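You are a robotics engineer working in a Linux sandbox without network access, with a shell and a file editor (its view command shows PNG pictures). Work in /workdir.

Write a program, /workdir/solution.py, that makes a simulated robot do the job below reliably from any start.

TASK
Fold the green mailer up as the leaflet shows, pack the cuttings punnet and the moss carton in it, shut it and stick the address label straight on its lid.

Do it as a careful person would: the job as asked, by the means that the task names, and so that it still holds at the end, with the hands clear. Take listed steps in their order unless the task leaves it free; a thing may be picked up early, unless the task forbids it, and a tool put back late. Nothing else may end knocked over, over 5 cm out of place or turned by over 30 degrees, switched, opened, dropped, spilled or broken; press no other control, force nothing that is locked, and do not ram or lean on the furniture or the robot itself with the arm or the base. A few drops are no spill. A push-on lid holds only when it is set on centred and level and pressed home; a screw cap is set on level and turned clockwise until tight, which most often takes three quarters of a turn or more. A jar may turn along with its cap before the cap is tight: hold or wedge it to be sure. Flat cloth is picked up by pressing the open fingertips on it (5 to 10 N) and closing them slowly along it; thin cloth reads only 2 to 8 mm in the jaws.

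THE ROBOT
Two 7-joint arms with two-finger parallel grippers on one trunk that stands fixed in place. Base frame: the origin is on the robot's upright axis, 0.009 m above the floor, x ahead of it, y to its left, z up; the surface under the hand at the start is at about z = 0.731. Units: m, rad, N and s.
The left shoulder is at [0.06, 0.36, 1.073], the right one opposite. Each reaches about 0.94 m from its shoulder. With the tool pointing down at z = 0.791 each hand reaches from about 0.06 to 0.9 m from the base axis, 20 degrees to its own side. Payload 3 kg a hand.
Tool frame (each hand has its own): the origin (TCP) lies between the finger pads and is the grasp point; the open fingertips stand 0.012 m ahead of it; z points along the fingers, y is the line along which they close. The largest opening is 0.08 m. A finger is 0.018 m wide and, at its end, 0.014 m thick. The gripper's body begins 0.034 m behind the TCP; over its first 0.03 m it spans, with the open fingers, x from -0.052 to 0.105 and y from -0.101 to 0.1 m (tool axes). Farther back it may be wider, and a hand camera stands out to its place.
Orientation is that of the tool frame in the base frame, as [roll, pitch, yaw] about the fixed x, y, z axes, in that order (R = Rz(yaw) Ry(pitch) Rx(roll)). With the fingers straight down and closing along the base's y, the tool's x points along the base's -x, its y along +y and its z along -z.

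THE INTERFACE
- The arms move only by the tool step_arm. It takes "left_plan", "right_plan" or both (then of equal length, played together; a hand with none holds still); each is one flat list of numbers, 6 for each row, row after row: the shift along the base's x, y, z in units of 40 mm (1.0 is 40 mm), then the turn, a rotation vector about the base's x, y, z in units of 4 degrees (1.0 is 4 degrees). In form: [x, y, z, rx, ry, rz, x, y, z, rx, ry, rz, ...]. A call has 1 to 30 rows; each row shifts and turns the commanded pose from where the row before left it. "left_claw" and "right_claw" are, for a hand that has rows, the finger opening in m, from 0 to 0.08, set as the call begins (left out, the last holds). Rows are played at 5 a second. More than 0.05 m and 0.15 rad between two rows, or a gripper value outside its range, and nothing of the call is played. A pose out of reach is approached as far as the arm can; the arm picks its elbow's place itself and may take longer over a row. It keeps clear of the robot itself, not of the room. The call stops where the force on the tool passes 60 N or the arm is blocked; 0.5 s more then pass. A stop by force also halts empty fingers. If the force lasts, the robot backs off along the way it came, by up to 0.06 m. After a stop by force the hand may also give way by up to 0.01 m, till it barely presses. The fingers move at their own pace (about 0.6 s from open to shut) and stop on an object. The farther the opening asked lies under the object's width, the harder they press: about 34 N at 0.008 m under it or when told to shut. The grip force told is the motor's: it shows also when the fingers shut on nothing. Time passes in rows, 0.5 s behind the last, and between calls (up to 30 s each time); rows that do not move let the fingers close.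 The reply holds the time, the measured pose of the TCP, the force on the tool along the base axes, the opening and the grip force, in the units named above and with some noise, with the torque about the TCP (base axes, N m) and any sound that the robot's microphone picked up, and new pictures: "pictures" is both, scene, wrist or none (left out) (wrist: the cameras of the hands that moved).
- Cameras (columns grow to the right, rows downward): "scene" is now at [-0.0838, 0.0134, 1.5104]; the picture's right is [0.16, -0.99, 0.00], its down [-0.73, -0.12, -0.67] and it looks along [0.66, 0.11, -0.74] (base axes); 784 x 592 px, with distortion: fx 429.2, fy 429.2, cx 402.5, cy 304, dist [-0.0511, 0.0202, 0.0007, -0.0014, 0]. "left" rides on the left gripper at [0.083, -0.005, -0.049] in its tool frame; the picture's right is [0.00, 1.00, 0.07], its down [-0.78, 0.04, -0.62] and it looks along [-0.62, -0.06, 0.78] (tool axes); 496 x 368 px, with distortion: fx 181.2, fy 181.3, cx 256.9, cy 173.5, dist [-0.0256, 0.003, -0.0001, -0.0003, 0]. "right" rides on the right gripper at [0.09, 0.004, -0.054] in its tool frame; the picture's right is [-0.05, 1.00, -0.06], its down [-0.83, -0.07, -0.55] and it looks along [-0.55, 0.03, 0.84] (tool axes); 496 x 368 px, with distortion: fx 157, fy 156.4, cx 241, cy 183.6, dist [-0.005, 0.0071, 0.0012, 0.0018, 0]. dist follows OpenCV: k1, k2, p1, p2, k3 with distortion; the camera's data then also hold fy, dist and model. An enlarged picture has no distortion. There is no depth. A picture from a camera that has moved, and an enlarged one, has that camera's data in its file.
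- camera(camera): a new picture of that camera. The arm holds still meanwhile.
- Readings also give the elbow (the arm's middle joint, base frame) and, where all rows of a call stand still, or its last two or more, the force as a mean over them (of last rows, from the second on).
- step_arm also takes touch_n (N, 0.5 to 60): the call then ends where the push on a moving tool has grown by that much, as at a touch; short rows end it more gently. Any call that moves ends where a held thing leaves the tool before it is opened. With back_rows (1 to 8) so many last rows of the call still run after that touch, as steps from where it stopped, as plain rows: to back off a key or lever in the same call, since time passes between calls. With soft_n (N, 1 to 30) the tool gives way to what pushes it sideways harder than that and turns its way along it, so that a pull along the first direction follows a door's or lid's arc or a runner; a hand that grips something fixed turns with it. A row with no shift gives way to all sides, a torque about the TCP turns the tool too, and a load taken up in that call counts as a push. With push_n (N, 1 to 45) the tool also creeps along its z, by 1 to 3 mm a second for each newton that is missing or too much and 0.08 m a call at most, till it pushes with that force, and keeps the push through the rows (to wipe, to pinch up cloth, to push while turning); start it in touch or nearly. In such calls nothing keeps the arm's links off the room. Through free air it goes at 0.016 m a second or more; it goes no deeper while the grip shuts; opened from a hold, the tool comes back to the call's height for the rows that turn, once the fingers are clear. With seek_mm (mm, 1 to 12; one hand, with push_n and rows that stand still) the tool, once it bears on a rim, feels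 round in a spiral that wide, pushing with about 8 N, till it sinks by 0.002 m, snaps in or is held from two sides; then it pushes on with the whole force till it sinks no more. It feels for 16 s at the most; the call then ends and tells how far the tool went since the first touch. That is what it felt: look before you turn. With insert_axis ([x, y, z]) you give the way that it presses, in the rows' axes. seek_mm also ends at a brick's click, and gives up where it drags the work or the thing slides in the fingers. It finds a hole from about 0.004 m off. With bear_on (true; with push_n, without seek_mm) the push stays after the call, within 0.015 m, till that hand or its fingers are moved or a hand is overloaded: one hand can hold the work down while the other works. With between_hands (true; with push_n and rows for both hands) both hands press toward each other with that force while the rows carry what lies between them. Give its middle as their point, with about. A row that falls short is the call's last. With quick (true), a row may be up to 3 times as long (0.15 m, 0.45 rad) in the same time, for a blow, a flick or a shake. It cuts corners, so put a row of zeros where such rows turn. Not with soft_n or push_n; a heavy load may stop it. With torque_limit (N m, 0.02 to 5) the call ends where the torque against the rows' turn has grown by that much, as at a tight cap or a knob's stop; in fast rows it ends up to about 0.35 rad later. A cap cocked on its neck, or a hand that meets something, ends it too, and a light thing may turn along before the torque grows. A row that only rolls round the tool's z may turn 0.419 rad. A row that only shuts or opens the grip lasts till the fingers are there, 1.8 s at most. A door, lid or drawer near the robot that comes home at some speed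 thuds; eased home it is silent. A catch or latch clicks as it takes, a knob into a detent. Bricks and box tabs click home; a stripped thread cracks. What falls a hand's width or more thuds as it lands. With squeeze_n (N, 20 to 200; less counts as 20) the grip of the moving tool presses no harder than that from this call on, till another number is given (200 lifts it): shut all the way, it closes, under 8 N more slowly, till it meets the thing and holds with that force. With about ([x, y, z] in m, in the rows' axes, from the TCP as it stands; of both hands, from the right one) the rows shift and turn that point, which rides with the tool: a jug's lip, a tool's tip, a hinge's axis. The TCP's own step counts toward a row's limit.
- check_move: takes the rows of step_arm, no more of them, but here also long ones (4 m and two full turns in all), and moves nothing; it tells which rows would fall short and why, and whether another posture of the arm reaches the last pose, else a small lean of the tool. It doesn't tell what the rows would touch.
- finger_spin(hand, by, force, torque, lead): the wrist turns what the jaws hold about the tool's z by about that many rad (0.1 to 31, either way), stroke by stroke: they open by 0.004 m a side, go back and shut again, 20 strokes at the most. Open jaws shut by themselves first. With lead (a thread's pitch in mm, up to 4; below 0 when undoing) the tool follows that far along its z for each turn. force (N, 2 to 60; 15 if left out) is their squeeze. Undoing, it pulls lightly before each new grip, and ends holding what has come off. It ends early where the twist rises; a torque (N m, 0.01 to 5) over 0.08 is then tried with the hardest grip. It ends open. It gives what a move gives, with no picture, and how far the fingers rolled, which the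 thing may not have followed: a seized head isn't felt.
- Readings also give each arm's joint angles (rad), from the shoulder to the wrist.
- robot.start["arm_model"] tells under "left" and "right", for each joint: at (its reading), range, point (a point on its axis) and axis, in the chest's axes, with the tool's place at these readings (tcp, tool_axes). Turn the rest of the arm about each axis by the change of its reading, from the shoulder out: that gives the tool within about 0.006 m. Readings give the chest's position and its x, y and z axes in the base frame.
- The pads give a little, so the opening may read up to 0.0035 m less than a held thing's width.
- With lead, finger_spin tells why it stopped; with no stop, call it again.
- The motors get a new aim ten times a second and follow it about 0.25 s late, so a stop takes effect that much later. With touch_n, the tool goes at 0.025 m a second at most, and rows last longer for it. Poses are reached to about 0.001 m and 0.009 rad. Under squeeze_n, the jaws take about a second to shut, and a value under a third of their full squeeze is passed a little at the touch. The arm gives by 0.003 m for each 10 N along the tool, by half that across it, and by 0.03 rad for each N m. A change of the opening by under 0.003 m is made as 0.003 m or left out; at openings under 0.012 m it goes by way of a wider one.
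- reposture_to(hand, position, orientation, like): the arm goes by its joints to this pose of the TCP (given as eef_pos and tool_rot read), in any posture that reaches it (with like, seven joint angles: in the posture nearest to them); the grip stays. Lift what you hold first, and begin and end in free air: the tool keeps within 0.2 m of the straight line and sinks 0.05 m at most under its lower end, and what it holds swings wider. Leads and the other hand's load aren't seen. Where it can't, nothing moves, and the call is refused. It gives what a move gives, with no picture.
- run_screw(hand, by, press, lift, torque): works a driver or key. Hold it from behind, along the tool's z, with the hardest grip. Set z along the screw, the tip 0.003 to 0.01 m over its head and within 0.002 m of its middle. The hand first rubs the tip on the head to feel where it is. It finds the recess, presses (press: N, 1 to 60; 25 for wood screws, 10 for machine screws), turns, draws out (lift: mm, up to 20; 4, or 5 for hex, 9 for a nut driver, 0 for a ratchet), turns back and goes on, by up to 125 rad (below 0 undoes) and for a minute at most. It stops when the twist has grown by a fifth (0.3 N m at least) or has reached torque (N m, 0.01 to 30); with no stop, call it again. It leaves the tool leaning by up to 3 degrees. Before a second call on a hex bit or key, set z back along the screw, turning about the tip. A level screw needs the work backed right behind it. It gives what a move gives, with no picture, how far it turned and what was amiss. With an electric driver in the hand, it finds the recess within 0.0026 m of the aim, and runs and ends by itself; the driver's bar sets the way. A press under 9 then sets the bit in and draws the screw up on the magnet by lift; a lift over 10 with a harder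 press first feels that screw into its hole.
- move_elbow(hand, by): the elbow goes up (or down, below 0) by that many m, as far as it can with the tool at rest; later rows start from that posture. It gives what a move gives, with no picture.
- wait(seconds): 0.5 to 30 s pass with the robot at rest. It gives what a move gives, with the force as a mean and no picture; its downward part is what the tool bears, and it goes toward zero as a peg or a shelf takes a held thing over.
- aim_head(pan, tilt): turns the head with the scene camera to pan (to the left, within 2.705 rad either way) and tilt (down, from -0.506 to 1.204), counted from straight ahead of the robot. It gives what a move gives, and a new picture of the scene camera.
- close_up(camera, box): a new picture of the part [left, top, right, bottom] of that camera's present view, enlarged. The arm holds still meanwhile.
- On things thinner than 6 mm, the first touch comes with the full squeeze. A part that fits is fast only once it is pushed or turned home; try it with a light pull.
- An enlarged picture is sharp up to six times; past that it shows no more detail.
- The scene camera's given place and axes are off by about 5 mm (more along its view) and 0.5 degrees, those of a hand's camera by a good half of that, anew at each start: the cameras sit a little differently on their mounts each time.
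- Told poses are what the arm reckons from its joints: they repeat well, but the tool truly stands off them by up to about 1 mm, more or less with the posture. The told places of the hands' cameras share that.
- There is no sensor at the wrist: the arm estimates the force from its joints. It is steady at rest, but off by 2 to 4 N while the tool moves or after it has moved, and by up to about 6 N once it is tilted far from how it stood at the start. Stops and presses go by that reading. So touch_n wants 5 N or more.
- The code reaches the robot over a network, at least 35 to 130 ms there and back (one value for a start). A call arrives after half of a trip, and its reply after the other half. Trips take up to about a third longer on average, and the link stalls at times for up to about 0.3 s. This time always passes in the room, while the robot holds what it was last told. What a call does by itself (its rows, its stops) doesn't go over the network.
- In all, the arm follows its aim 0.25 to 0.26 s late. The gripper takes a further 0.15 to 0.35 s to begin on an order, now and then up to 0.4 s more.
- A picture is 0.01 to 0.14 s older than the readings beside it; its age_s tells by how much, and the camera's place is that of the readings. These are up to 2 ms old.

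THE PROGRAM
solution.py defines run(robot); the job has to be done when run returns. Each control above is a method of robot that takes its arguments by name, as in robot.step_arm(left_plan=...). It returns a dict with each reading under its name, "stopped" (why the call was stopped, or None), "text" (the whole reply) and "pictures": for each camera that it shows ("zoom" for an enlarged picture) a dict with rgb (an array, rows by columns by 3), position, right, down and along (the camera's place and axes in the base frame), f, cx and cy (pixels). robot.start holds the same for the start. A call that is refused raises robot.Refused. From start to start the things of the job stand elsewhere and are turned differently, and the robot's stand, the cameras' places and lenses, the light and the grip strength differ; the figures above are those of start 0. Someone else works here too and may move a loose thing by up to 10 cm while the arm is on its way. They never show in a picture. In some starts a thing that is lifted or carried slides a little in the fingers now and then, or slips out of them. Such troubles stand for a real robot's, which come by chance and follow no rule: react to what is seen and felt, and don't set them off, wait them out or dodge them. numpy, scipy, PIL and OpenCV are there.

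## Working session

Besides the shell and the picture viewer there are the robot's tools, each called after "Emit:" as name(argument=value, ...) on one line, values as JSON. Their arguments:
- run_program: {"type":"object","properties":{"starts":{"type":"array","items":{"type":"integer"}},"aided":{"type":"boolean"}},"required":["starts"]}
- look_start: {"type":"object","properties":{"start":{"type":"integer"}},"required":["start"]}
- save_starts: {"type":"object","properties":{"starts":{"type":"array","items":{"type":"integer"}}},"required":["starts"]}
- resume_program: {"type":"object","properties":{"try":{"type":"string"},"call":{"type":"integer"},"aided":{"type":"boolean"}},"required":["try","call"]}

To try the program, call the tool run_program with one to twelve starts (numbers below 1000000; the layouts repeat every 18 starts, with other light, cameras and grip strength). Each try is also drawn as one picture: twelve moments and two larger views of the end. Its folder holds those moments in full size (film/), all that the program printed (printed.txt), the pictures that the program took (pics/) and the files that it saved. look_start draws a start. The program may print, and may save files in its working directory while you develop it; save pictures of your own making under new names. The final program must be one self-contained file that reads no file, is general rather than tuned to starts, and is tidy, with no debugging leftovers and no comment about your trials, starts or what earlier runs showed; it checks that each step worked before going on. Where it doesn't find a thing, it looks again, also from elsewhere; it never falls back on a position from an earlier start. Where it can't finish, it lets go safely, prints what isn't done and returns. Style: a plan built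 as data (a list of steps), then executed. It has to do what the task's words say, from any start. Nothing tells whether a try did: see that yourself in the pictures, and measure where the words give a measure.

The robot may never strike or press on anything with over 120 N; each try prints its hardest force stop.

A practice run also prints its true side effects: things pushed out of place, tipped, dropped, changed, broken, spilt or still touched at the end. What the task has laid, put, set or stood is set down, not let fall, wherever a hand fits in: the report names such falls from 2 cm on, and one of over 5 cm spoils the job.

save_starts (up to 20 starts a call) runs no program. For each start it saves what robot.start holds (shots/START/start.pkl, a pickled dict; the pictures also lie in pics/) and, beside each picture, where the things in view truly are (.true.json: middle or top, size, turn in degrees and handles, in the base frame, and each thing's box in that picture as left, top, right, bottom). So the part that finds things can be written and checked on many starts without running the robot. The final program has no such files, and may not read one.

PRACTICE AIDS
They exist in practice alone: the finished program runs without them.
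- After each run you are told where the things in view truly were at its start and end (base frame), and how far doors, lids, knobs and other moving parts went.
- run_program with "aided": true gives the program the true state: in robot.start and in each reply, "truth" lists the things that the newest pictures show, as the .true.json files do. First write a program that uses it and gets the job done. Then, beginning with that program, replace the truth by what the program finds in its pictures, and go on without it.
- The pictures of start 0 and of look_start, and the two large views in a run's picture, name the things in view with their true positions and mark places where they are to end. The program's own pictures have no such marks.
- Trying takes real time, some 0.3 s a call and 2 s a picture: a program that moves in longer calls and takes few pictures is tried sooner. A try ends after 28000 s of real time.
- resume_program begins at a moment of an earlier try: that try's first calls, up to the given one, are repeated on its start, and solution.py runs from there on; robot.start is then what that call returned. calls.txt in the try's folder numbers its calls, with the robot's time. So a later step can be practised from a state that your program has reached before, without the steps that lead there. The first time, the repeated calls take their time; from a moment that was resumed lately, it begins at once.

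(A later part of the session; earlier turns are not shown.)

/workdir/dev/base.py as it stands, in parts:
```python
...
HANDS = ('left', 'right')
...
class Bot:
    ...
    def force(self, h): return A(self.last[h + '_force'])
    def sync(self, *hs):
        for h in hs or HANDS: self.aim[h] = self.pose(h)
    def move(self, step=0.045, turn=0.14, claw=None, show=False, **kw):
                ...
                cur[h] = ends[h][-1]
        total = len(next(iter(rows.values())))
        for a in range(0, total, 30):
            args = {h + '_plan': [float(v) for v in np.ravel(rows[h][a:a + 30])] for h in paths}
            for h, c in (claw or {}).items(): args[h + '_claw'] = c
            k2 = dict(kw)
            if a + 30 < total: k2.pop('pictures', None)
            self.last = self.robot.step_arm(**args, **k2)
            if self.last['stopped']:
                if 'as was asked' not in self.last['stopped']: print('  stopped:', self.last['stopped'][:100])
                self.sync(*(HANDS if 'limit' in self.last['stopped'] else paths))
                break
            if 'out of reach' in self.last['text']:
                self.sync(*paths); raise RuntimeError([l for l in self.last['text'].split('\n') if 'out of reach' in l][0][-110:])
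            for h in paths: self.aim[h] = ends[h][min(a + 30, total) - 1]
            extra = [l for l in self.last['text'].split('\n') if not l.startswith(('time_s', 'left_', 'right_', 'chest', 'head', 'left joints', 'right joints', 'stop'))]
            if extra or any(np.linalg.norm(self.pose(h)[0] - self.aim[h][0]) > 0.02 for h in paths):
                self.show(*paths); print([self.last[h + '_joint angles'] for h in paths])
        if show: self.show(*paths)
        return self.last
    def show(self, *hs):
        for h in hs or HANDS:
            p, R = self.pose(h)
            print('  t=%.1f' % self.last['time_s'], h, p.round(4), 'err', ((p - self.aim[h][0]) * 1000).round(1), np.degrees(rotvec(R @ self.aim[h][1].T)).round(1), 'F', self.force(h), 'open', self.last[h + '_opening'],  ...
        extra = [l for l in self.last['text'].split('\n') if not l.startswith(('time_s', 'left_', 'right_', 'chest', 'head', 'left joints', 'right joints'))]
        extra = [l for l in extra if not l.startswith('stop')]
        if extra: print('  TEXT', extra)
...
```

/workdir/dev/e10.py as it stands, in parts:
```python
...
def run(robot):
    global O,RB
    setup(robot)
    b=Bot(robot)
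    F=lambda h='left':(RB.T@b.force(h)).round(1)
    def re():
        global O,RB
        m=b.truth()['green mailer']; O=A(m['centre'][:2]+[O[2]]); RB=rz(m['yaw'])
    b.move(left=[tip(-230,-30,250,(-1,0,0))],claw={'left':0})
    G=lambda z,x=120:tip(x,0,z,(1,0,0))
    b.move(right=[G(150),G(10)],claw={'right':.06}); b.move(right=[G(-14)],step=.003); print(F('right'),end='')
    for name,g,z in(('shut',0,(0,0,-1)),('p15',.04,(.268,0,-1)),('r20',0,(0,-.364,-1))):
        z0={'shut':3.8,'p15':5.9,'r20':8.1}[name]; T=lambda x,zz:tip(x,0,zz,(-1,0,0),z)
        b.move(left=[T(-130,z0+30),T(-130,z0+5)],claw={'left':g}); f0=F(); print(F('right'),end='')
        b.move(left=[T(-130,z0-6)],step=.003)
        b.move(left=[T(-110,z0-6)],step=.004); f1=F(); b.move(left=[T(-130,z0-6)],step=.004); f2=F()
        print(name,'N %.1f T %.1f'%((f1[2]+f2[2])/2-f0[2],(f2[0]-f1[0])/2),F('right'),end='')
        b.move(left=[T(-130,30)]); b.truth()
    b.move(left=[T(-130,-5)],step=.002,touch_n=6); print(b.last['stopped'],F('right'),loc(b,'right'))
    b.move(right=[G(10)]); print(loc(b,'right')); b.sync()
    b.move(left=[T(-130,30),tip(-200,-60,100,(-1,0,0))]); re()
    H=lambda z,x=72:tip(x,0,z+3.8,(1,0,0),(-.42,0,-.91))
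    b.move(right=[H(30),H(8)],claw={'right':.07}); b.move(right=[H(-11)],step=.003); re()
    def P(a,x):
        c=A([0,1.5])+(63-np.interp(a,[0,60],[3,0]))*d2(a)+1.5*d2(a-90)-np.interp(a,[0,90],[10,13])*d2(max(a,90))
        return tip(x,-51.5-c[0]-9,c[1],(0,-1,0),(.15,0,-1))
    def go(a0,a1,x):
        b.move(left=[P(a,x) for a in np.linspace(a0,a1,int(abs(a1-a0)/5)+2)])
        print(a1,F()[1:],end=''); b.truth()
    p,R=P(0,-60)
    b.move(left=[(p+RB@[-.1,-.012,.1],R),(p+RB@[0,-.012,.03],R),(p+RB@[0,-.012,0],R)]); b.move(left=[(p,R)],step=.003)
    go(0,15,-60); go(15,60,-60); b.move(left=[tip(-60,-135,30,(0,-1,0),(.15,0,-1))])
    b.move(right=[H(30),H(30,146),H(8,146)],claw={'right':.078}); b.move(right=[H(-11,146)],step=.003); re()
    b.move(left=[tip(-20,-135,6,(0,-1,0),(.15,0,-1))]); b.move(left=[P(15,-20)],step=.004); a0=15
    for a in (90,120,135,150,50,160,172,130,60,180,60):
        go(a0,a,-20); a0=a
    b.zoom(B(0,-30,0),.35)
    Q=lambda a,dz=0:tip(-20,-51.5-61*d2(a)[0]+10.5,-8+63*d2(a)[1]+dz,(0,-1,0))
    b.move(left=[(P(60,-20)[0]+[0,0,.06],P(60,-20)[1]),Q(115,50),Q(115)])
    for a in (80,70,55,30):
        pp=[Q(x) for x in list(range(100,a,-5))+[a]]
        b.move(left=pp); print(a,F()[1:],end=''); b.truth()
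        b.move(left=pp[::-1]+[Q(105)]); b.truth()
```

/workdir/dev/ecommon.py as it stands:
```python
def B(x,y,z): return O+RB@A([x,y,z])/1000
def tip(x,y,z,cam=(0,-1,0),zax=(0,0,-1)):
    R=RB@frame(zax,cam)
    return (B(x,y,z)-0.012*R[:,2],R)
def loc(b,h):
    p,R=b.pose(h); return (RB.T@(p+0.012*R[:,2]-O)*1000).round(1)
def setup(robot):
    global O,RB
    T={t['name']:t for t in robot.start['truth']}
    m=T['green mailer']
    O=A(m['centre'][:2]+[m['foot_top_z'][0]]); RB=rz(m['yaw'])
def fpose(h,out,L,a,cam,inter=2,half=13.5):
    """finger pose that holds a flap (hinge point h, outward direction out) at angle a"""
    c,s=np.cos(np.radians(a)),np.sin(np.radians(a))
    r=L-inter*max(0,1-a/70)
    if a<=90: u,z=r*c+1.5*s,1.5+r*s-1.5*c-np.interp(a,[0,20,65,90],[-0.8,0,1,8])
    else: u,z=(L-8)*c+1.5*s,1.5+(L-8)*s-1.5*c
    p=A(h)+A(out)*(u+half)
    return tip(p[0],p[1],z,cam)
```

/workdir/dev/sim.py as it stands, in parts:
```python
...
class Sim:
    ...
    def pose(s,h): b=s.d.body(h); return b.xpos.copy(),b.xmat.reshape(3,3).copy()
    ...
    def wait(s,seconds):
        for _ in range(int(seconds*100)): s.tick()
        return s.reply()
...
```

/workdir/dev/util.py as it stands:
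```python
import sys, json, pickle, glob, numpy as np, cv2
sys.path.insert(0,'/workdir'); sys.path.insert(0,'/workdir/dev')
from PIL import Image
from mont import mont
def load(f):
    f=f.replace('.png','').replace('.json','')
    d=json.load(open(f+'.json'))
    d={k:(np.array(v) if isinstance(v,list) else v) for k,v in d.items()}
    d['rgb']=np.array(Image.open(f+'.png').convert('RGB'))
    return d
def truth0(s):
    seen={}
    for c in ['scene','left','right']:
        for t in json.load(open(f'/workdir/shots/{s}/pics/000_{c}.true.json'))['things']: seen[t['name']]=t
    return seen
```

Emit:
run_program(starts=[1], aided=true)

```text
start 1: the program ran to its end; ended at 125 s after 80 calls; force stops 1, the hardest at 60 N; side effects: pk box right side is still touched; pk box right roll is still touched; picture: runs/017_start1/film.png
truly, at the start (base frame, m): green mailer middle [0.487, 0.145, 0.736], turned -99.0 degrees; cuttings punnet middle [0.497, -0.423, 0.746], turned -39.0 degrees; green mailer inside top [0.491, 0.144, 0.738], turned -99.0 degrees; moss carton middle [0.371, -0.183, 0.743], turned 68.0 degrees; address label middle [0.491, -0.254, 0.81], turned -81.0 degrees; label feeder middle [0.536, -0.247, 0.772], turned -81.0 degrees; mailer leaflet middle [0.689, -0.357, 0.876], turned -103.0 degrees; light switch rocker middle [0.873, 0.11, 1.188], turned to 7.0 degrees (shut -7.0, open 7.0); green mailer right inner wall middle [0.457, -0.042, 0.736], turned to -0.0 degrees (shut 90.0, open 0.0); green mailer back wall middle [0.57, 0.131, 0.736], turned to -0.0 degrees (shut 90.0, open 0.0); green mailer left back ear middle [0.585, 0.238, 0.736], turned to 0.0 degrees (shut 90.0, open 0.0); green mailer lid middle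 [0.65, 0.118, 0.736], turned to -0.0 degrees (shut 90.0, open 0.0); green mailer left lid wing middle [0.666, 0.217, 0.736], turned to 0.0 degrees (shut 90.0, open 0.0); green mailer right wall top middle [0.463, -0.008, 0.736], turned to -0.0 degrees (shut 90.0, open 0.0); clear pane middle [0.295, -0.527, 0.793], turned -138.0 degrees; green mailer left outer wall middle [0.507, 0.263, 0.736], turned to -0.0 degrees (shut 90.0, open 0.0)
truly, at the end (base frame, m): green mailer middle [0.507, 0.148, 0.736], turned -104.0 degrees; cuttings punnet middle [0.497, -0.423, 0.746], turned -39.0 degrees; green mailer inside top [0.511, 0.147, 0.738], turned -104.0 degrees; moss carton middle [0.371, -0.183, 0.743], turned 68.0 degrees; address label middle [0.491, -0.254, 0.81], turned -81.0 degrees; green mailer right wall top middle [0.47, -0.003, 0.736], turned to 0.1 degrees (shut 90.0, open 0.0); green mailer right outer wall middle [0.479, 0.031, 0.736], turned to -0.0 degrees (shut 90.0, open 0.0); green mailer right inner wall middle [0.462, -0.036, 0.736], turned to 0.1 degrees (shut 90.0, open 0.0); green mailer front wall middle [0.428, 0.167, 0.743], turned to 12.6 degrees (shut 90.0, open 0.0); green mailer right front ear middle [0.403, 0.063, 0.743], turned to 1.3 degrees (shut 90.0, open 0.0); green mailer right back ear middle [0.561, 0.024, 0.737], turned to 1.3 degrees (shut 90.0, open 0.0); green mailer left front ear middle [0.455, 0.271, 0.743], turned to 0.2 degrees (shut 90.0, open 0.0); green mailer left outer wall middle [0.536, 0.264, 0.736], turned to 0.0 degrees (shut 90.0, open 0.0); green mailer back wall middle [0.588, 0.128, 0.736], turned to -0.0 degrees (shut 90.0, open 0.0); green mailer left wall top middle [0.545, 0.298, 0.736], turned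 to 0.1 degrees (shut 90.0, open 0.0); green mailer left back ear middle [0.613, 0.232, 0.736], turned to 0.1 degrees (shut 90.0, open 0.0)
truly, parts that move: light switch rocker turns from -7 (shut) to 7 (open) degrees: 7 at the start, 7 to 7 on the way, 7 at the end; green mailer right inner wall turns from 90 (shut) to 0 (open) degrees: -0 at the start, -0 to 0.1 on the way, 0.1 at the end; green mailer back wall turns from 90 (shut) to 0 (open) degrees: -0 at the start, -0 to -0 on the way, -0 at the end; green mailer left back ear turns from 90 (shut) to 0 (open) degrees: 0 at the start, 0 to 0.1 on the way, 0.1 at the end; green mailer lid turns from 90 (shut) to 0 (open) degrees: -0 at the start, -0 to -0 on the way, 0 at the end; green mailer left lid wing turns from 90 (shut) to 0 (open) degrees: 0 at the start, 0 to 0 on the way, 0 at the end; green mailer right wall top turns from 90 (shut) to 0 (open) degrees: -0 at the start, -0 to 0.4 on the way, 0.1 at the end; green mailer left outer wall turns from 90 (shut) to 0 (open) degrees: -0 at the start, -0 to 0.1 on the way, 0 at the end
[ 6.4 -3.5 37. ][ 6.3 -4.8 37.9]shut N 13.2 T 11.8 [-2.1  0.8 34.5] T ([0.491, 0.15, 0.736], -99.0, 0) 
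[-2.1  0.7 33.9]p15 N 15.2 T 12.1 [-5.3  1.6 34.1] T ([0.491, 0.151, 0.736], -99.0, 0) 
[-5.1  0.7 34.3]r20 N 12.6 T 15.2 [-4.5  3.  33.3] T ([0.492, 0.15, 0.736], -100.0, 0) 
stopped in row 14 (left hand): the force on the tool changed by as much as was asked; the commanded pose now lies on the row's line, as far along as the tool got [0.7 0.5 3.5] [113.5   3.3   3.1]
[114.1   2.9  26.1]
 T ([0.492, 0.15, 0.736], -100.0, 0) 
 T ([0.492, 0.151, 0.736], -100.0, 0) 
15 [-2.1  0.4] T ([0.494, 0.151, 0.736], -100.0, 0) 
  stopped: stopped in row 8 (right hand): the force on the tool passed its limit at 60 N (the readings are from
60 [-1.4  0.3] T ([0.497, 0.15, 0.736], -101.0, 0) 
 T ([0.497, 0.15, 0.736], -101.0, 0) 
90 [-1.5  1.1] T ([0.508, 0.147, 0.736], -104.0, 0) fw=12.6
120 [-0.4 -0.3] T ([0.508, 0.147, 0.736], -104.0, 0) fw=12.6
135 [-1.   0.5] T ([0.508, 0.147, 0.736], -104.0, 0) fw=12.6
150 [-0.3  0.5] T ([0.508, 0.147, 0.736], -104.0, 0) fw=12.6
50 [-1.2  0.2] T ([0.508, 0.147, 0.736], -104.0, 0) fw=12.6
160 [-2.2  1.6] T ([0.508, 0.147, 0.736], -104.0, 0) fw=12.6
172 [-0.7  0.2] T ([0.508, 0.147, 0.736], -104.0, 0) fw=12.6
130 [-0.3 -0.2] T ([0.508, 0.147, 0.736], -104.0, 0) fw=12.6
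60 [-0.3  0.5] T ([0.508, 0.147, 0.736], -104.0, 0) fw=12.6
180 [-3.3  7.5] T ([0.508, 0.148, 0.736], -104.0, 0) fw=12.6
60 [-0.9 -0.9] T ([0.508, 0.148, 0.736], -104.0, 0) fw=12.6
80 [ 0.5 -0.5] T ([0.508, 0.148, 0.736], -104.0, 0) fw=12.6
 T ([0.508, 0.148, 0.736], -104.0, 0) fw=12.6
70 [-0.   0.9] T ([0.508, 0.148, 0.736], -104.0, 0) fw=12.6
 T ([0.508, 0.148, 0.736], -104.0, 0) fw=12.6
55 [-0.9 -0.9] T ([0.508, 0.148, 0.736], -104.0, 0) fw=12.6
 T ([0.508, 0.148, 0.736], -104.0, 0) fw=12.6
30 [-0.7  0.1] T ([0.508, 0.148, 0.736], -104.0, 0) fw=12.6
 T ([0.507, 0.148, 0.736], -104.0, 0) fw=12.6
```

```bash
cd /workdir
python3 - <<'E'
s=open('dev/base.py').read()
s=s.replace("self.sync(*(HANDS if 'limit' in self.last['stopped'] else paths))","self.sync()")
s=s.replace("            if self.last['stopped']:","""            print('%.1f' % self.last['time_s'], *[(h[0], (self.pose(h)[0] * 1000).round(1).tolist(), self.force(h).tolist(), self.last[h + '_opening']) for h in HANDS], self.last['stopped'] or '', file=open('log.txt', 'a'))
            if self.last['stopped']:""")
open('dev/base.py','w').write(s)
s=open('dev/e10.py').read()
i=s.index("    G=lambda z,x=120"); j=s.index("    H=lambda")
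s=s[:i]+s[j:]
s=s.replace("b.move(right=[H(30),H(8)]","b.move(right=[H(150),H(8)]").replace("H(-11","H(-5").replace("[3,0]","[7,0]")
open('dev/e10.py','w').write(s)
E
sed -i 's/mu=.7,/mu=.85,/' dev/sim.py; cat dev/base.py dev/ecommon.py dev/e10.py > solution.py
```

```text
(no output)
```

Emit:
run_program(starts=[1], aided=true)

```text
start 1: the program ran to its end; ended at 91 s after 56 calls; force stops 0; side effects: pk box right side is still touched; pk box right roll is still touched; picture: runs/018_start1/film.png
truly, at the start (base frame, m): green mailer middle [0.487, 0.145, 0.736], turned -99.0 degrees; cuttings punnet middle [0.497, -0.423, 0.746], turned -39.0 degrees; green mailer inside top [0.491, 0.144, 0.738], turned -99.0 degrees; moss carton middle [0.371, -0.183, 0.743], turned 68.0 degrees; address label middle [0.491, -0.254, 0.81], turned -81.0 degrees; label feeder middle [0.536, -0.247, 0.772], turned -81.0 degrees; mailer leaflet middle [0.689, -0.357, 0.876], turned -103.0 degrees; light switch rocker middle [0.873, 0.11, 1.188], turned to 7.0 degrees (shut -7.0, open 7.0); green mailer right inner wall middle [0.457, -0.042, 0.736], turned to -0.0 degrees (shut 90.0, open 0.0); green mailer back wall middle [0.57, 0.131, 0.736], turned to -0.0 degrees (shut 90.0, open 0.0); green mailer left back ear middle [0.585, 0.238, 0.736], turned to 0.0 degrees (shut 90.0, open 0.0); green mailer lid middle [0.65, 0.118, 0.736], turned to -0.0 degrees (shut 90.0, open 0.0); green mailer left lid wing middle [0.666, 0.217, 0.736], turned to 0.0 degrees (shut 90.0, open 0.0); green mailer right wall top middle [0.463, -0.008, 0.736], turned to -0.0 degrees (shut 90.0, open 0.0); clear pane middle [0.295, -0.527, 0.793], turned -138.0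 degrees; green mailer left outer wall middle [0.507, 0.263, 0.736], turned to -0.0 degrees (shut 90.0, open 0.0)
truly, at the end (base frame, m): green mailer middle [0.526, 0.129, 0.736], turned -113.0 degrees; cuttings punnet middle [0.497, -0.423, 0.746], turned -39.0 degrees; green mailer inside top [0.53, 0.127, 0.738], turned -113.0 degrees; moss carton middle [0.371, -0.183, 0.743], turned 68.0 degrees; address label middle [0.491, -0.254, 0.81], turned -81.0 degrees; green mailer right wall top middle [0.466, -0.014, 0.736], turned to -0.0 degrees (shut 90.0, open 0.0); green mailer right outer wall middle [0.479, 0.018, 0.736], turned to -0.0 degrees (shut 90.0, open 0.0); green mailer right inner wall middle [0.452, -0.045, 0.736], turned to 0.0 degrees (shut 90.0, open 0.0); green mailer front wall middle [0.476, 0.15, 0.767], turned to 84.6 degrees (shut 90.0, open 0.0); green mailer right front ear middle [0.432, 0.052, 0.766], turned to -5.6 degrees (shut 90.0, open 0.0); green mailer right back ear middle [0.559, -0.002, 0.737], turned to 1.3 degrees (shut 90.0, open 0.0); green mailer left front ear middle [0.516, 0.25, 0.766], turned to -5.4 degrees (shut 90.0, open 0.0); green mailer left outer wall middle [0.573, 0.239, 0.736], turned to -0.0 degrees (shut 90.0, open 0.0); green mailer back wall middle [0.602, 0.096, 0.736], turned to -0.0 degrees (shut 90.0, open 0.0); green mailer right lid wing middle [0.638, -0.027, 0.737], turned to 1.3 degrees (shut 90.0, open 0.0); green mailer left wall top middle [0.586, 0.271, 0.736], turned to 0.1 degrees (shut 90.0, open 0.0)
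truly, parts that move: light switch rocker turns from -7 (shut) to 7 (open) degrees: 7 at the start, 7 to 7 on the way, 7 at the end; green mailer right inner wall turns from 90 (shut) to 0 (open) degrees: -0 at the start, -0 to 0.1 on the way, 0 at the end; green mailer back wall turns from 90 (shut) to 0 (open) degrees: -0 at the start, -0.1 to -0 on the way, -0 at the end; green mailer left back ear turns from 90 (shut) to 0 (open) degrees: 0 at the start, 0 to 0.3 on the way, 0.3 at the end; green mailer lid turns from 90 (shut) to 0 (open) degrees: -0 at the start, -0 to -0 on the way, 0 at the end; green mailer left lid wing turns from 90 (shut) to 0 (open) degrees: 0 at the start, 0 to 0 on the way, 0 at the end; green mailer right wall top turns from 90 (shut) to 0 (open) degrees: -0 at the start, -0 to 0.2 on the way, -0 at the end; green mailer left outer wall turns from 90 (shut) to 0 (open) degrees: -0 at the start, -0.2 to 0.3 on the way, -0 at the end
-5.3 rfe=-5.5
  t=60.8 left [0.4903 0.1642 0.7713] err [ 2.6 -1.4 21.4] [-0.2 -1.4  0.1] F [-15.4   1.6  53.3] open 0.0 28.8
[[0.346, 0.428, 0.099, 2.459, 0.457, 0.225, -0.236]]
180 [-15.4  53.3] T ([0.509, 0.137, 0.736], -107.0, 0) fw=148.9 lfe=-15.0 rfe=-15.4
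  t=67.2 left [0.4123 0.1822 0.8121] err [ 5.3 -2.  21.9] [-0.3 -1.7  0.1] F [-1.3  0.2  0.3] open 0.0 0.1
[[0.349, 0.168, 0.164, 2.737, 0.562, 0.199, -0.267]]
60 [-1.3  0.3] T ([0.526, 0.129, 0.736], -113.0, 0) fw=84.6 lfe=-5.4 rfe=-5.6
  t=69.4 left [0.4883 0.1633 0.8181] err [ 5.6 -1.6 22. ] [-0.2 -1.5 -0.1] F [ 1.  -1.3  1.1] open 0.0 0.0
[[0.368, 0.281, 0.054, 2.503, -0.068, 0.333, 0.257]]
  t=71.0 left [0.4528 0.171  0.8226] err [ 5.6 -2.1 21.6] [-0.3 -1.6 -0.1] F [-0.7 -0.8  0.6] open 0.0 0.0
[[0.379, 0.201, 0.061, 2.621, -0.068, 0.293, 0.274]]
80 [-0.5  0.6] T ([0.526, 0.129, 0.736], -113.0, 0) fw=84.6 lfe=-5.4 rfe=-5.6
  t=72.9 left [0.4781 0.1656 0.821 ] err [ 5.2 -1.6 21.1] [-0.2 -1.5  0. ] F [-1.2 -0.4  0.7] open 0.0 0.1
[[0.37, 0.253, 0.058, 2.539, -0.066, 0.326, 0.26]]
 T ([0.526, 0.129, 0.736], -113.0, 0) fw=84.6 lfe=-5.4 rfe=-5.6
  t=75.1 left [0.4426 0.1731 0.8204] err [ 5.4 -2.3 22.2] [-0.3 -1.6 -0.1] F [-0.2 -1.8  0.2] open 0.0 0.1
[[0.382, 0.19, 0.061, 2.653, -0.072, 0.272, 0.283]]
70 [0.2 0.2] T ([0.526, 0.129, 0.736], -113.0, 0) fw=84.6 lfe=-5.4 rfe=-5.6
  t=77.5 left [0.4776 0.1649 0.8213] err [ 4.7 -2.3 21.4] [-0.2 -1.5 -0.1] F [-1.1 -0.1 -0.1] open 0.0 0.1
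[[0.368, 0.253, 0.059, 2.539, -0.068, 0.326, 0.262]]
 T ([0.526, 0.129, 0.736], -113.0, 0) fw=84.6 lfe=-5.4 rfe=-5.6
  t=80.2 left [0.4286 0.1764 0.8122] err [ 5.1 -2.2 21.6] [-0.2 -1.5 -0.1] F [-0.2 -1.6 -0.3] open 0.0 0.0
[[0.389, 0.192, 0.059, 2.693, -0.084, 0.232, 0.3]]
55 [ 0.2 -0.3] T ([0.526, 0.129, 0.736], -113.0, 0) fw=84.6 lfe=-5.4 rfe=-5.6
  t=83.2 left [0.4779 0.1656 0.8214] err [ 5.  -1.6 21.5] [-0.2 -1.5 -0.1] F [-0.3 -2.1  1.3] open 0.0 0.0
[[0.365, 0.253, 0.061, 2.539, -0.068, 0.326, 0.26]]
 T ([0.526, 0.129, 0.736], -113.0, 0) fw=84.6 lfe=-5.4 rfe=-5.6
  t=87.0 left [0.4108 0.1802 0.7925] err [ 4.7 -2.4 22. ] [-0.2 -1.5 -0.1] F [-1.7  0.3  0.1] open 0.0 0.0
[[0.412, 0.234, 0.038, 2.733, -0.113, 0.148, 0.333]]
30 [-1.7  0.1] T ([0.526, 0.129, 0.736], -113.0, 0) fw=84.6 lfe=-5.4 rfe=-5.6
  t=90.9 left [0.4782 0.1654 0.8214] err [ 5.3 -1.8 21.5] [-0.2 -1.5 -0.1] F [-0.9 -0.5  0.7] open 0.0 0.1
[[0.361, 0.253, 0.065, 2.538, -0.072, 0.328, 0.264]]
 T ([0.526, 0.129, 0.736], -113.0, 0) fw=84.6 lfe=-5.4 rfe=-5.6
```

```bash
cd /workdir && head -16 runs/018_start1/printed.txt | cut -c1-150; sed -n '3p;10p;15,21p' runs/018_start1/log.txt | cut -c1-260; ls runs/018_start1/pics/*zoom.png
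```

```text
 T ([0.488, 0.145, 0.736], -99.0, 0) 
15 [-2.5 -1. ] T ([0.492, 0.143, 0.737], -101.0, 0) fw=6.8
60 [-5.6  0.4] T ([0.497, 0.141, 0.738], -103.0, 1) fw=43.2
 T ([0.493, 0.142, 0.736], -103.0, 0) fw=17.1
90 [-3.3  0.9] T ([0.499, 0.141, 0.738], -104.0, 1) fw=84.0
120 [-5.   2.4] T ([0.499, 0.141, 0.736], -104.0, 0) fw=112.6
135 [-4.5  3.6] T ([0.499, 0.141, 0.736], -104.0, 0) fw=129.4
150 [-7.6 15.4] T ([0.5, 0.141, 0.736], -104.0, 0) fw=139.7 lfe=-3.1 rfe=-5.3
50 [-0.7  0.7] T ([0.498, 0.141, 0.736], -104.0, 0) fw=74.4
160 [-10.1  27.4] T ([0.503, 0.14, 0.736], -105.0, 0) fw=142.1 lfe=-5.8 rfe=-7.5
172 [-15.3  43.8] T ([0.504, 0.139, 0.736], -105.0, 0) fw=148.4 lfe=-15.2 rfe=-16.0
130 [-1.7  0.5] T ([0.505, 0.139, 0.736], -106.0, 0) fw=116.6 lfe=-5.3 rfe=-5.5
60 [-0.2  0.6] T ([0.504, 0.139, 0.736], -106.0, 0) fw=83.3 lfe=-5.3 rfe=-5.5
  t=60.8 left [0.4903 0.1642 0.7713] err [ 2.6 -1.4 21.4] [-0.2 -1.4  0.1] F [-15.4   1.6  53.3] open 0.0 28.8
[[0.346, 0.428, 0.099, 2.459, 0.457, 0.225, -0.236]]
180 [-15.4  53.3] T ([0.509, 0.137, 0.736], -107.0, 0) fw=148.9 lfe=-15.0 rfe=-15.4
8.4 ('l', [493.4, 376.4, 996.7], [-1.0, -0.4, -0.1], 0.0) ('r', [475.6, 69.3, 752.1], [-1.3, -0.6, 19.5], 0.0705) 
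23.0 ('l', [365.0, 227.1, 777.7], [-0.9, -0.6, 0.3], 0.0) ('r', [464.8, -4.6, 752.0], [-2.0, -1.2, 21.7], 0.0774) 
33.9 ('l', [473.0, 168.9, 786.5], [-4.6, 0.0, 3.6], 0.0) ('r', [466.9, -4.0, 752.2], [3.3, -0.1, 21.7], 0.0774) 
35.7 ('l', [479.9, 166.9, 780.5], [-7.5, 1.2, 15.4], 0.0) ('r', [467.2, -4.0, 752.2], [4.2, 0.1, 20.9], 0.0774) 
40.8 ('l', [399.9, 185.7, 783.7], [-0.8, -0.5, 0.7], 0.0) ('r', [467.0, -3.9, 752.2], [2.9, -0.7, 22.7], 0.0774) 
46.4 ('l', [485.2, 166.1, 778.8], [-10.4, -0.1, 27.4], 0.0) ('r', [467.7, -4.2, 752.2], [6.4, -0.1, 19.6], 0.0774) 
47.9 ('l', [488.9, 165.0, 774.4], [-15.5, 0.8, 43.8], 0.0) ('r', [467.7, -4.2, 752.2], [6.9, 0.2, 19.6], 0.0771) 
50.7 ('l', [469.9, 170.0, 788.3], [-2.0, -0.9, 0.5], 0.0) ('r', [467.4, -4.2, 752.2], [4.0, 0.3, 20.5], 0.0768) 
54.8 ('l', [407.7, 184.2, 790.9], [-0.3, -0.4, 0.6], 0.0) ('r', [467.2, -4.3, 752.2], [4.7, 0.3, 18.9], 0.0771) 
runs/018_start1/pics/046_zoom.png
```

```bash
cd /workdir
tail -22 runs/006_start1/solution.py | cut -c1-200; grep -E '^ ?T|T \(' runs/006_start1/printed.txt | cut -c30-90 | tr '\n' ' '
```

```text
    back=lambda z:tip(*(A(h)+A(out)*(L+13.5+8)),z,cam)
    b.move(left=[back(80),back(10),back(0.8)])
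    cur=0
    for a in angs:
        path=[fpose(h,out,L,x,cam) for x in list(range(cur,a,8))+[a]]
        b.move(left=path); print(a,'held',b.force('left')); b.truth()
        up=[fpose(h,out,L,x,cam) for x in range(a,59,-15)]
        b.move(left=up+[back(loc(b,'left')[2] if a<60 else 30)]); T=b.truth()
        cur=0 if a<60 else 24
        if cur==0: b.move(left=[back(0.8)])
    b.move(left=[back(90)])
def run(robot):
    setup(robot)
    b=Bot(robot)
    z=(-0.35,0,-0.94)
    b.move(right=[tip(80,0,200,(1,0,0),z),tip(80,0,15,(1,0,0),z)],left=[tip(-155,80,200)],claw={'left':0,'right':0})
    b.move(right=[tip(80,0,-1,(1,0,0),z)],step=0.004,show=True)
    series(b,(-84.5,80),(-1,0),47.5,(0,-1,0),(40,60,120,150,170))
    b.move(right=[tip(80,0,20,(1,0,0),z),tip(120,0,20,(1,0,0),z),tip(120,0,8,(1,0,0),z),tip(120,0,-1,(1,0,0),z)])
    series(b,(-40,-51.5),(0,-1),63,(-1,0,0),(60,90,120,150,170))
    b.move(left=[tip(-250,0,255)]);b.zoom(B(-30,20,0),0.35)
    print('.'*2500)
```

View /workdir/runs/018_start1/pics/046_zoom.png

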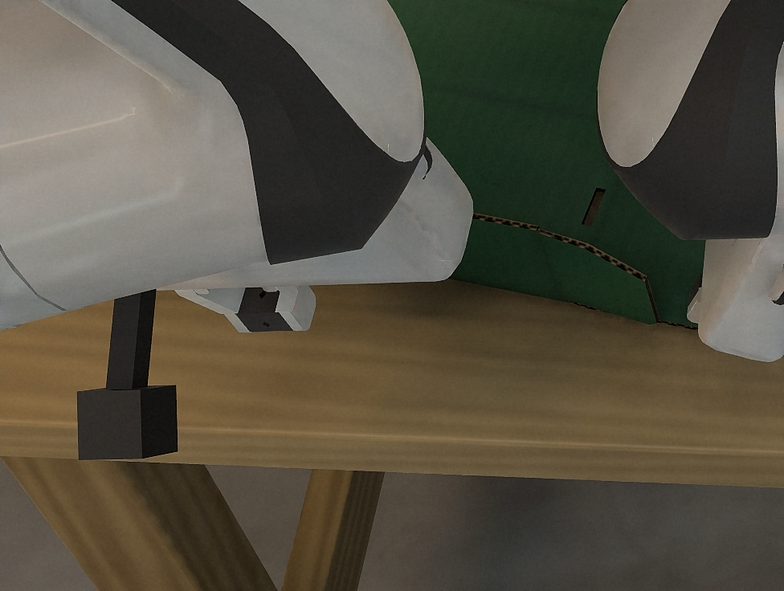

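```bash
cd /workdir && grep -n "wait\|sleep" dev/e[1-7].py | cut -c1-200; for r in 005 007; do grep -B1 -A4 -n "wait" runs/${r}_start1/solution.py | cut -c1-160 | head -14; grep -o 'T (.*' runs/${r}_start1/printed.txt | sed 's/.*) //' | tr '\n' ';'; echo; done
```

```text
dev/e1.py:14:        b.last=robot.wait(seconds=1)
dev/e2.py:30:    b.last=robot.wait(seconds=10); b.truth()
dev/e2.py:31:    b.last=robot.wait(seconds=30); b.truth()
dev/e2.py:35:    b.last=robot.wait(seconds=10); b.truth()
117-    b.move(left=[tip(-160,80,45)],show=True); b.truth()
118:    b.last=robot.wait(seconds=10); b.truth()
119:    b.last=robot.wait(seconds=30); b.truth()
120-    b.move(left=[tip(-240,0,45),tip(-240,0,0.7)]+arc(-158,60.7,0,range(0,31,5),2),show=True); b.truth()
121-    b.move(left=arc(-158,60.7,0,range(35,91,5),2),show=True); b.truth()
122-    b.move(left=[tip(-250,0,55)],show=True); b.truth()
123:    b.last=robot.wait(seconds=10); b.truth()
124-    b.move(left=[tip(-250,0,255)]);b.zoom(B(-130,20,0),0.35)

;;;;;;;;;;;;;;;;
```

```bash
cd /workdir && python3 - <<'E'
s=open('dev/e10.py').read()
i=s.index("    for a in (90,120,135"); j=s.index("    Q=lambda")
s=s[:i]+"""    go(15,90,-20); go(90,125,-20); go(125,45,-20)
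    for w in (0,0,10,30,90):
        go(45,125,-20)
        for k in range((w+29)//30): robot.wait(seconds=min(w,30))
        go(125,45,-20)
"""+s[j:]
open('dev/e10.py','w').write(s)
s=open('dev/base.py').read()
s=s.replace("if extra or any(np.linalg.norm(self.pose(h)[0] - self.aim[h][0]) > 0.02 for h in paths):\n                self.show(*paths); print([self.last[h + '_joint angles'] for h in paths])","if extra: print(extra)")
open('dev/base.py','w').write(s)
E
cat dev/base.py dev/ecommon.py dev/e10.py > solution.py
```

```text
(no output)
```

Emit:
run_program(starts=[1], aided=true)

```text
start 1: the program ran to its end; ended at 237 s after 64 calls; force stops 0; side effects: pk box right side is still touched; pk box right roll is still touched; picture: runs/019_start1/film.png
truly, at the start (base frame, m): green mailer middle [0.487, 0.145, 0.736], turned -99.0 degrees; cuttings punnet middle [0.497, -0.423, 0.746], turned -39.0 degrees; green mailer inside top [0.491, 0.144, 0.738], turned -99.0 degrees; moss carton middle [0.371, -0.183, 0.743], turned 68.0 degrees; address label middle [0.491, -0.254, 0.81], turned -81.0 degrees; label feeder middle [0.536, -0.247, 0.772], turned -81.0 degrees; mailer leaflet middle [0.689, -0.357, 0.876], turned -103.0 degrees; light switch rocker middle [0.873, 0.11, 1.188], turned to 7.0 degrees (shut -7.0, open 7.0); green mailer right inner wall middle [0.457, -0.042, 0.736], turned to -0.0 degrees (shut 90.0, open 0.0); green mailer back wall middle [0.57, 0.131, 0.736], turned to -0.0 degrees (shut 90.0, open 0.0); green mailer left back ear middle [0.585, 0.238, 0.736], turned to 0.0 degrees (shut 90.0, open 0.0); green mailer lid middle [0.65, 0.118, 0.736], turned to -0.0 degrees (shut 90.0, open 0.0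); green mailer left lid wing middle [0.666, 0.217, 0.736], turned to 0.0 degrees (shut 90.0, open 0.0); green mailer right wall top middle [0.463, -0.008, 0.736], turned to -0.0 degrees (shut 90.0, open 0.0); clear pane middle [0.295, -0.527, 0.793], turned -138.0 degrees; green mailer left outer wall middle [0.507, 0.263, 0.736], turned to -0.0 degrees (shut 90.0, open 0.0)
truly, at the end (base frame, m): green mailer middle [0.495, 0.144, 0.736], turned -102.0 degrees; cuttings punnet middle [0.497, -0.423, 0.746], turned -39.0 degrees; green mailer inside top [0.499, 0.143, 0.738], turned -102.0 degrees; moss carton middle [0.371, -0.183, 0.743], turned 68.0 degrees; address label middle [0.491, -0.254, 0.81], turned -81.0 degrees; green mailer right wall top middle [0.464, -0.008, 0.736], turned to 0.1 degrees (shut 90.0, open 0.0); green mailer right outer wall middle [0.471, 0.026, 0.736], turned to -0.0 degrees (shut 90.0, open 0.0); green mailer right inner wall middle [0.457, -0.041, 0.736], turned to 0.0 degrees (shut 90.0, open 0.0); green mailer front wall middle [0.422, 0.159, 0.757], turned to 42.3 degrees (shut 90.0, open 0.0); green mailer right front ear middle [0.401, 0.053, 0.756], turned to -1.3 degrees (shut 90.0, open 0.0); green mailer right back ear middle [0.553, 0.022, 0.737], turned to 1.2 degrees (shut 90.0, open 0.0); green mailer left front ear middle [0.445, 0.264, 0.756], turned to -0.0 degrees (shut 90.0, open 0.0); green mailer left outer wall middle [0.52, 0.261, 0.736], turned to 0.2 degrees (shut 90.0, open 0.0); green mailer back wall middle [0.577, 0.127, 0.736], turned to -0.0 degrees (shut 90.0, open 0.0); green mailer left wall top middle [0.527, 0.295, 0.736], turned to -0.2 degrees (shut 90.0, open 0.0); green mailer left back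 ear middle [0.597, 0.232, 0.736], turned to 0.1 degrees (shut 90.0, open 0.0)
truly, parts that move: light switch rocker turns from -7 (shut) to 7 (open) degrees: 7 at the start, 7 to 7 on the way, 7 at the end; green mailer right inner wall turns from 90 (shut) to 0 (open) degrees: -0 at the start, -0 to -0 on the way, 0 at the end; green mailer back wall turns from 90 (shut) to 0 (open) degrees: -0 at the start, -0 to 0.2 on the way, -0 at the end; green mailer left back ear turns from 90 (shut) to 0 (open) degrees: 0 at the start, 0 to 0.1 on the way, 0.1 at the end; green mailer lid turns from 90 (shut) to 0 (open) degrees: -0 at the start, -0 to -0 on the way, 0 at the end; green mailer left lid wing turns from 90 (shut) to 0 (open) degrees: 0 at the start, 0 to 0 on the way, 0 at the end; green mailer right wall top turns from 90 (shut) to 0 (open) degrees: -0 at the start, -0 to 0.2 on the way, 0.1 at the end; green mailer left outer wall turns from 90 (shut) to 0 (open) degrees: -0 at the start, -0 to 0.3 on the way, 0.2 at the end
 T ([0.488, 0.145, 0.736], -99.0, 0) 
15 [-2.9 -1.1] T ([0.492, 0.143, 0.739], -101.0, 2) fw=7.7 row=2.1
60 [-5.9 -0.8] T ([0.496, 0.143, 0.74], -102.0, 2) fw=45.9 rbe=2.2 rfe=-2.5 row=2.4
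 T ([0.492, 0.143, 0.736], -101.0, 0) fw=19.0
90 [-3.3 -0.2] T ([0.497, 0.143, 0.738], -102.0, 1) fw=84.5
125 [-4.8  2.2] T ([0.497, 0.143, 0.736], -102.0, 0) fw=118.8
45 [-0.7  0.8] T ([0.496, 0.144, 0.736], -102.0, 0) fw=60.3
125 [-2.9  1.9] T ([0.496, 0.143, 0.736], -102.0, 0) fw=120.8
45 [-0.1  0.1] T ([0.496, 0.144, 0.736], -102.0, 0) fw=64.4
125 [-2.9  2.9] T ([0.496, 0.144, 0.736], -102.0, 0) fw=121.0
45 [-0.9  1.8] T ([0.496, 0.144, 0.736], -102.0, 0) fw=66.6
125 [-2.8  2.6] T ([0.496, 0.144, 0.736], -102.0, 0) fw=120.9
45 [-0.4  1.8] T ([0.496, 0.144, 0.736], -102.0, 0) fw=71.2
125 [-1.5  0.5] T ([0.496, 0.144, 0.736], -102.0, 0) fw=120.7
45 [-1.3  0.4] T ([0.496, 0.143, 0.736], -102.0, 0) fw=71.2
125 [-3.3  2.5] T ([0.496, 0.143, 0.736], -102.0, 0) fw=120.5
45 [-0.   0.7] T ([0.496, 0.143, 0.736], -102.0, 0) fw=71.2
80 [ 0.4 -0.1] T ([0.496, 0.143, 0.736], -102.0, 0) fw=71.2
 T ([0.496, 0.143, 0.736], -102.0, 0) fw=71.2
70 [-1.3  0.8] T ([0.496, 0.143, 0.736], -102.0, 0) fw=62.7
 T ([0.496, 0.143, 0.736], -102.0, 0) fw=62.7
55 [1.1 0.5] T ([0.496, 0.143, 0.736], -102.0, 0) fw=46.8
 T ([0.496, 0.143, 0.736], -102.0, 0) fw=56.9
30 [1.1 1.1] T ([0.495, 0.144, 0.736], -102.0, 0) fw=20.3
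 T ([0.495, 0.144, 0.736], -102.0, 0) fw=42.3
```

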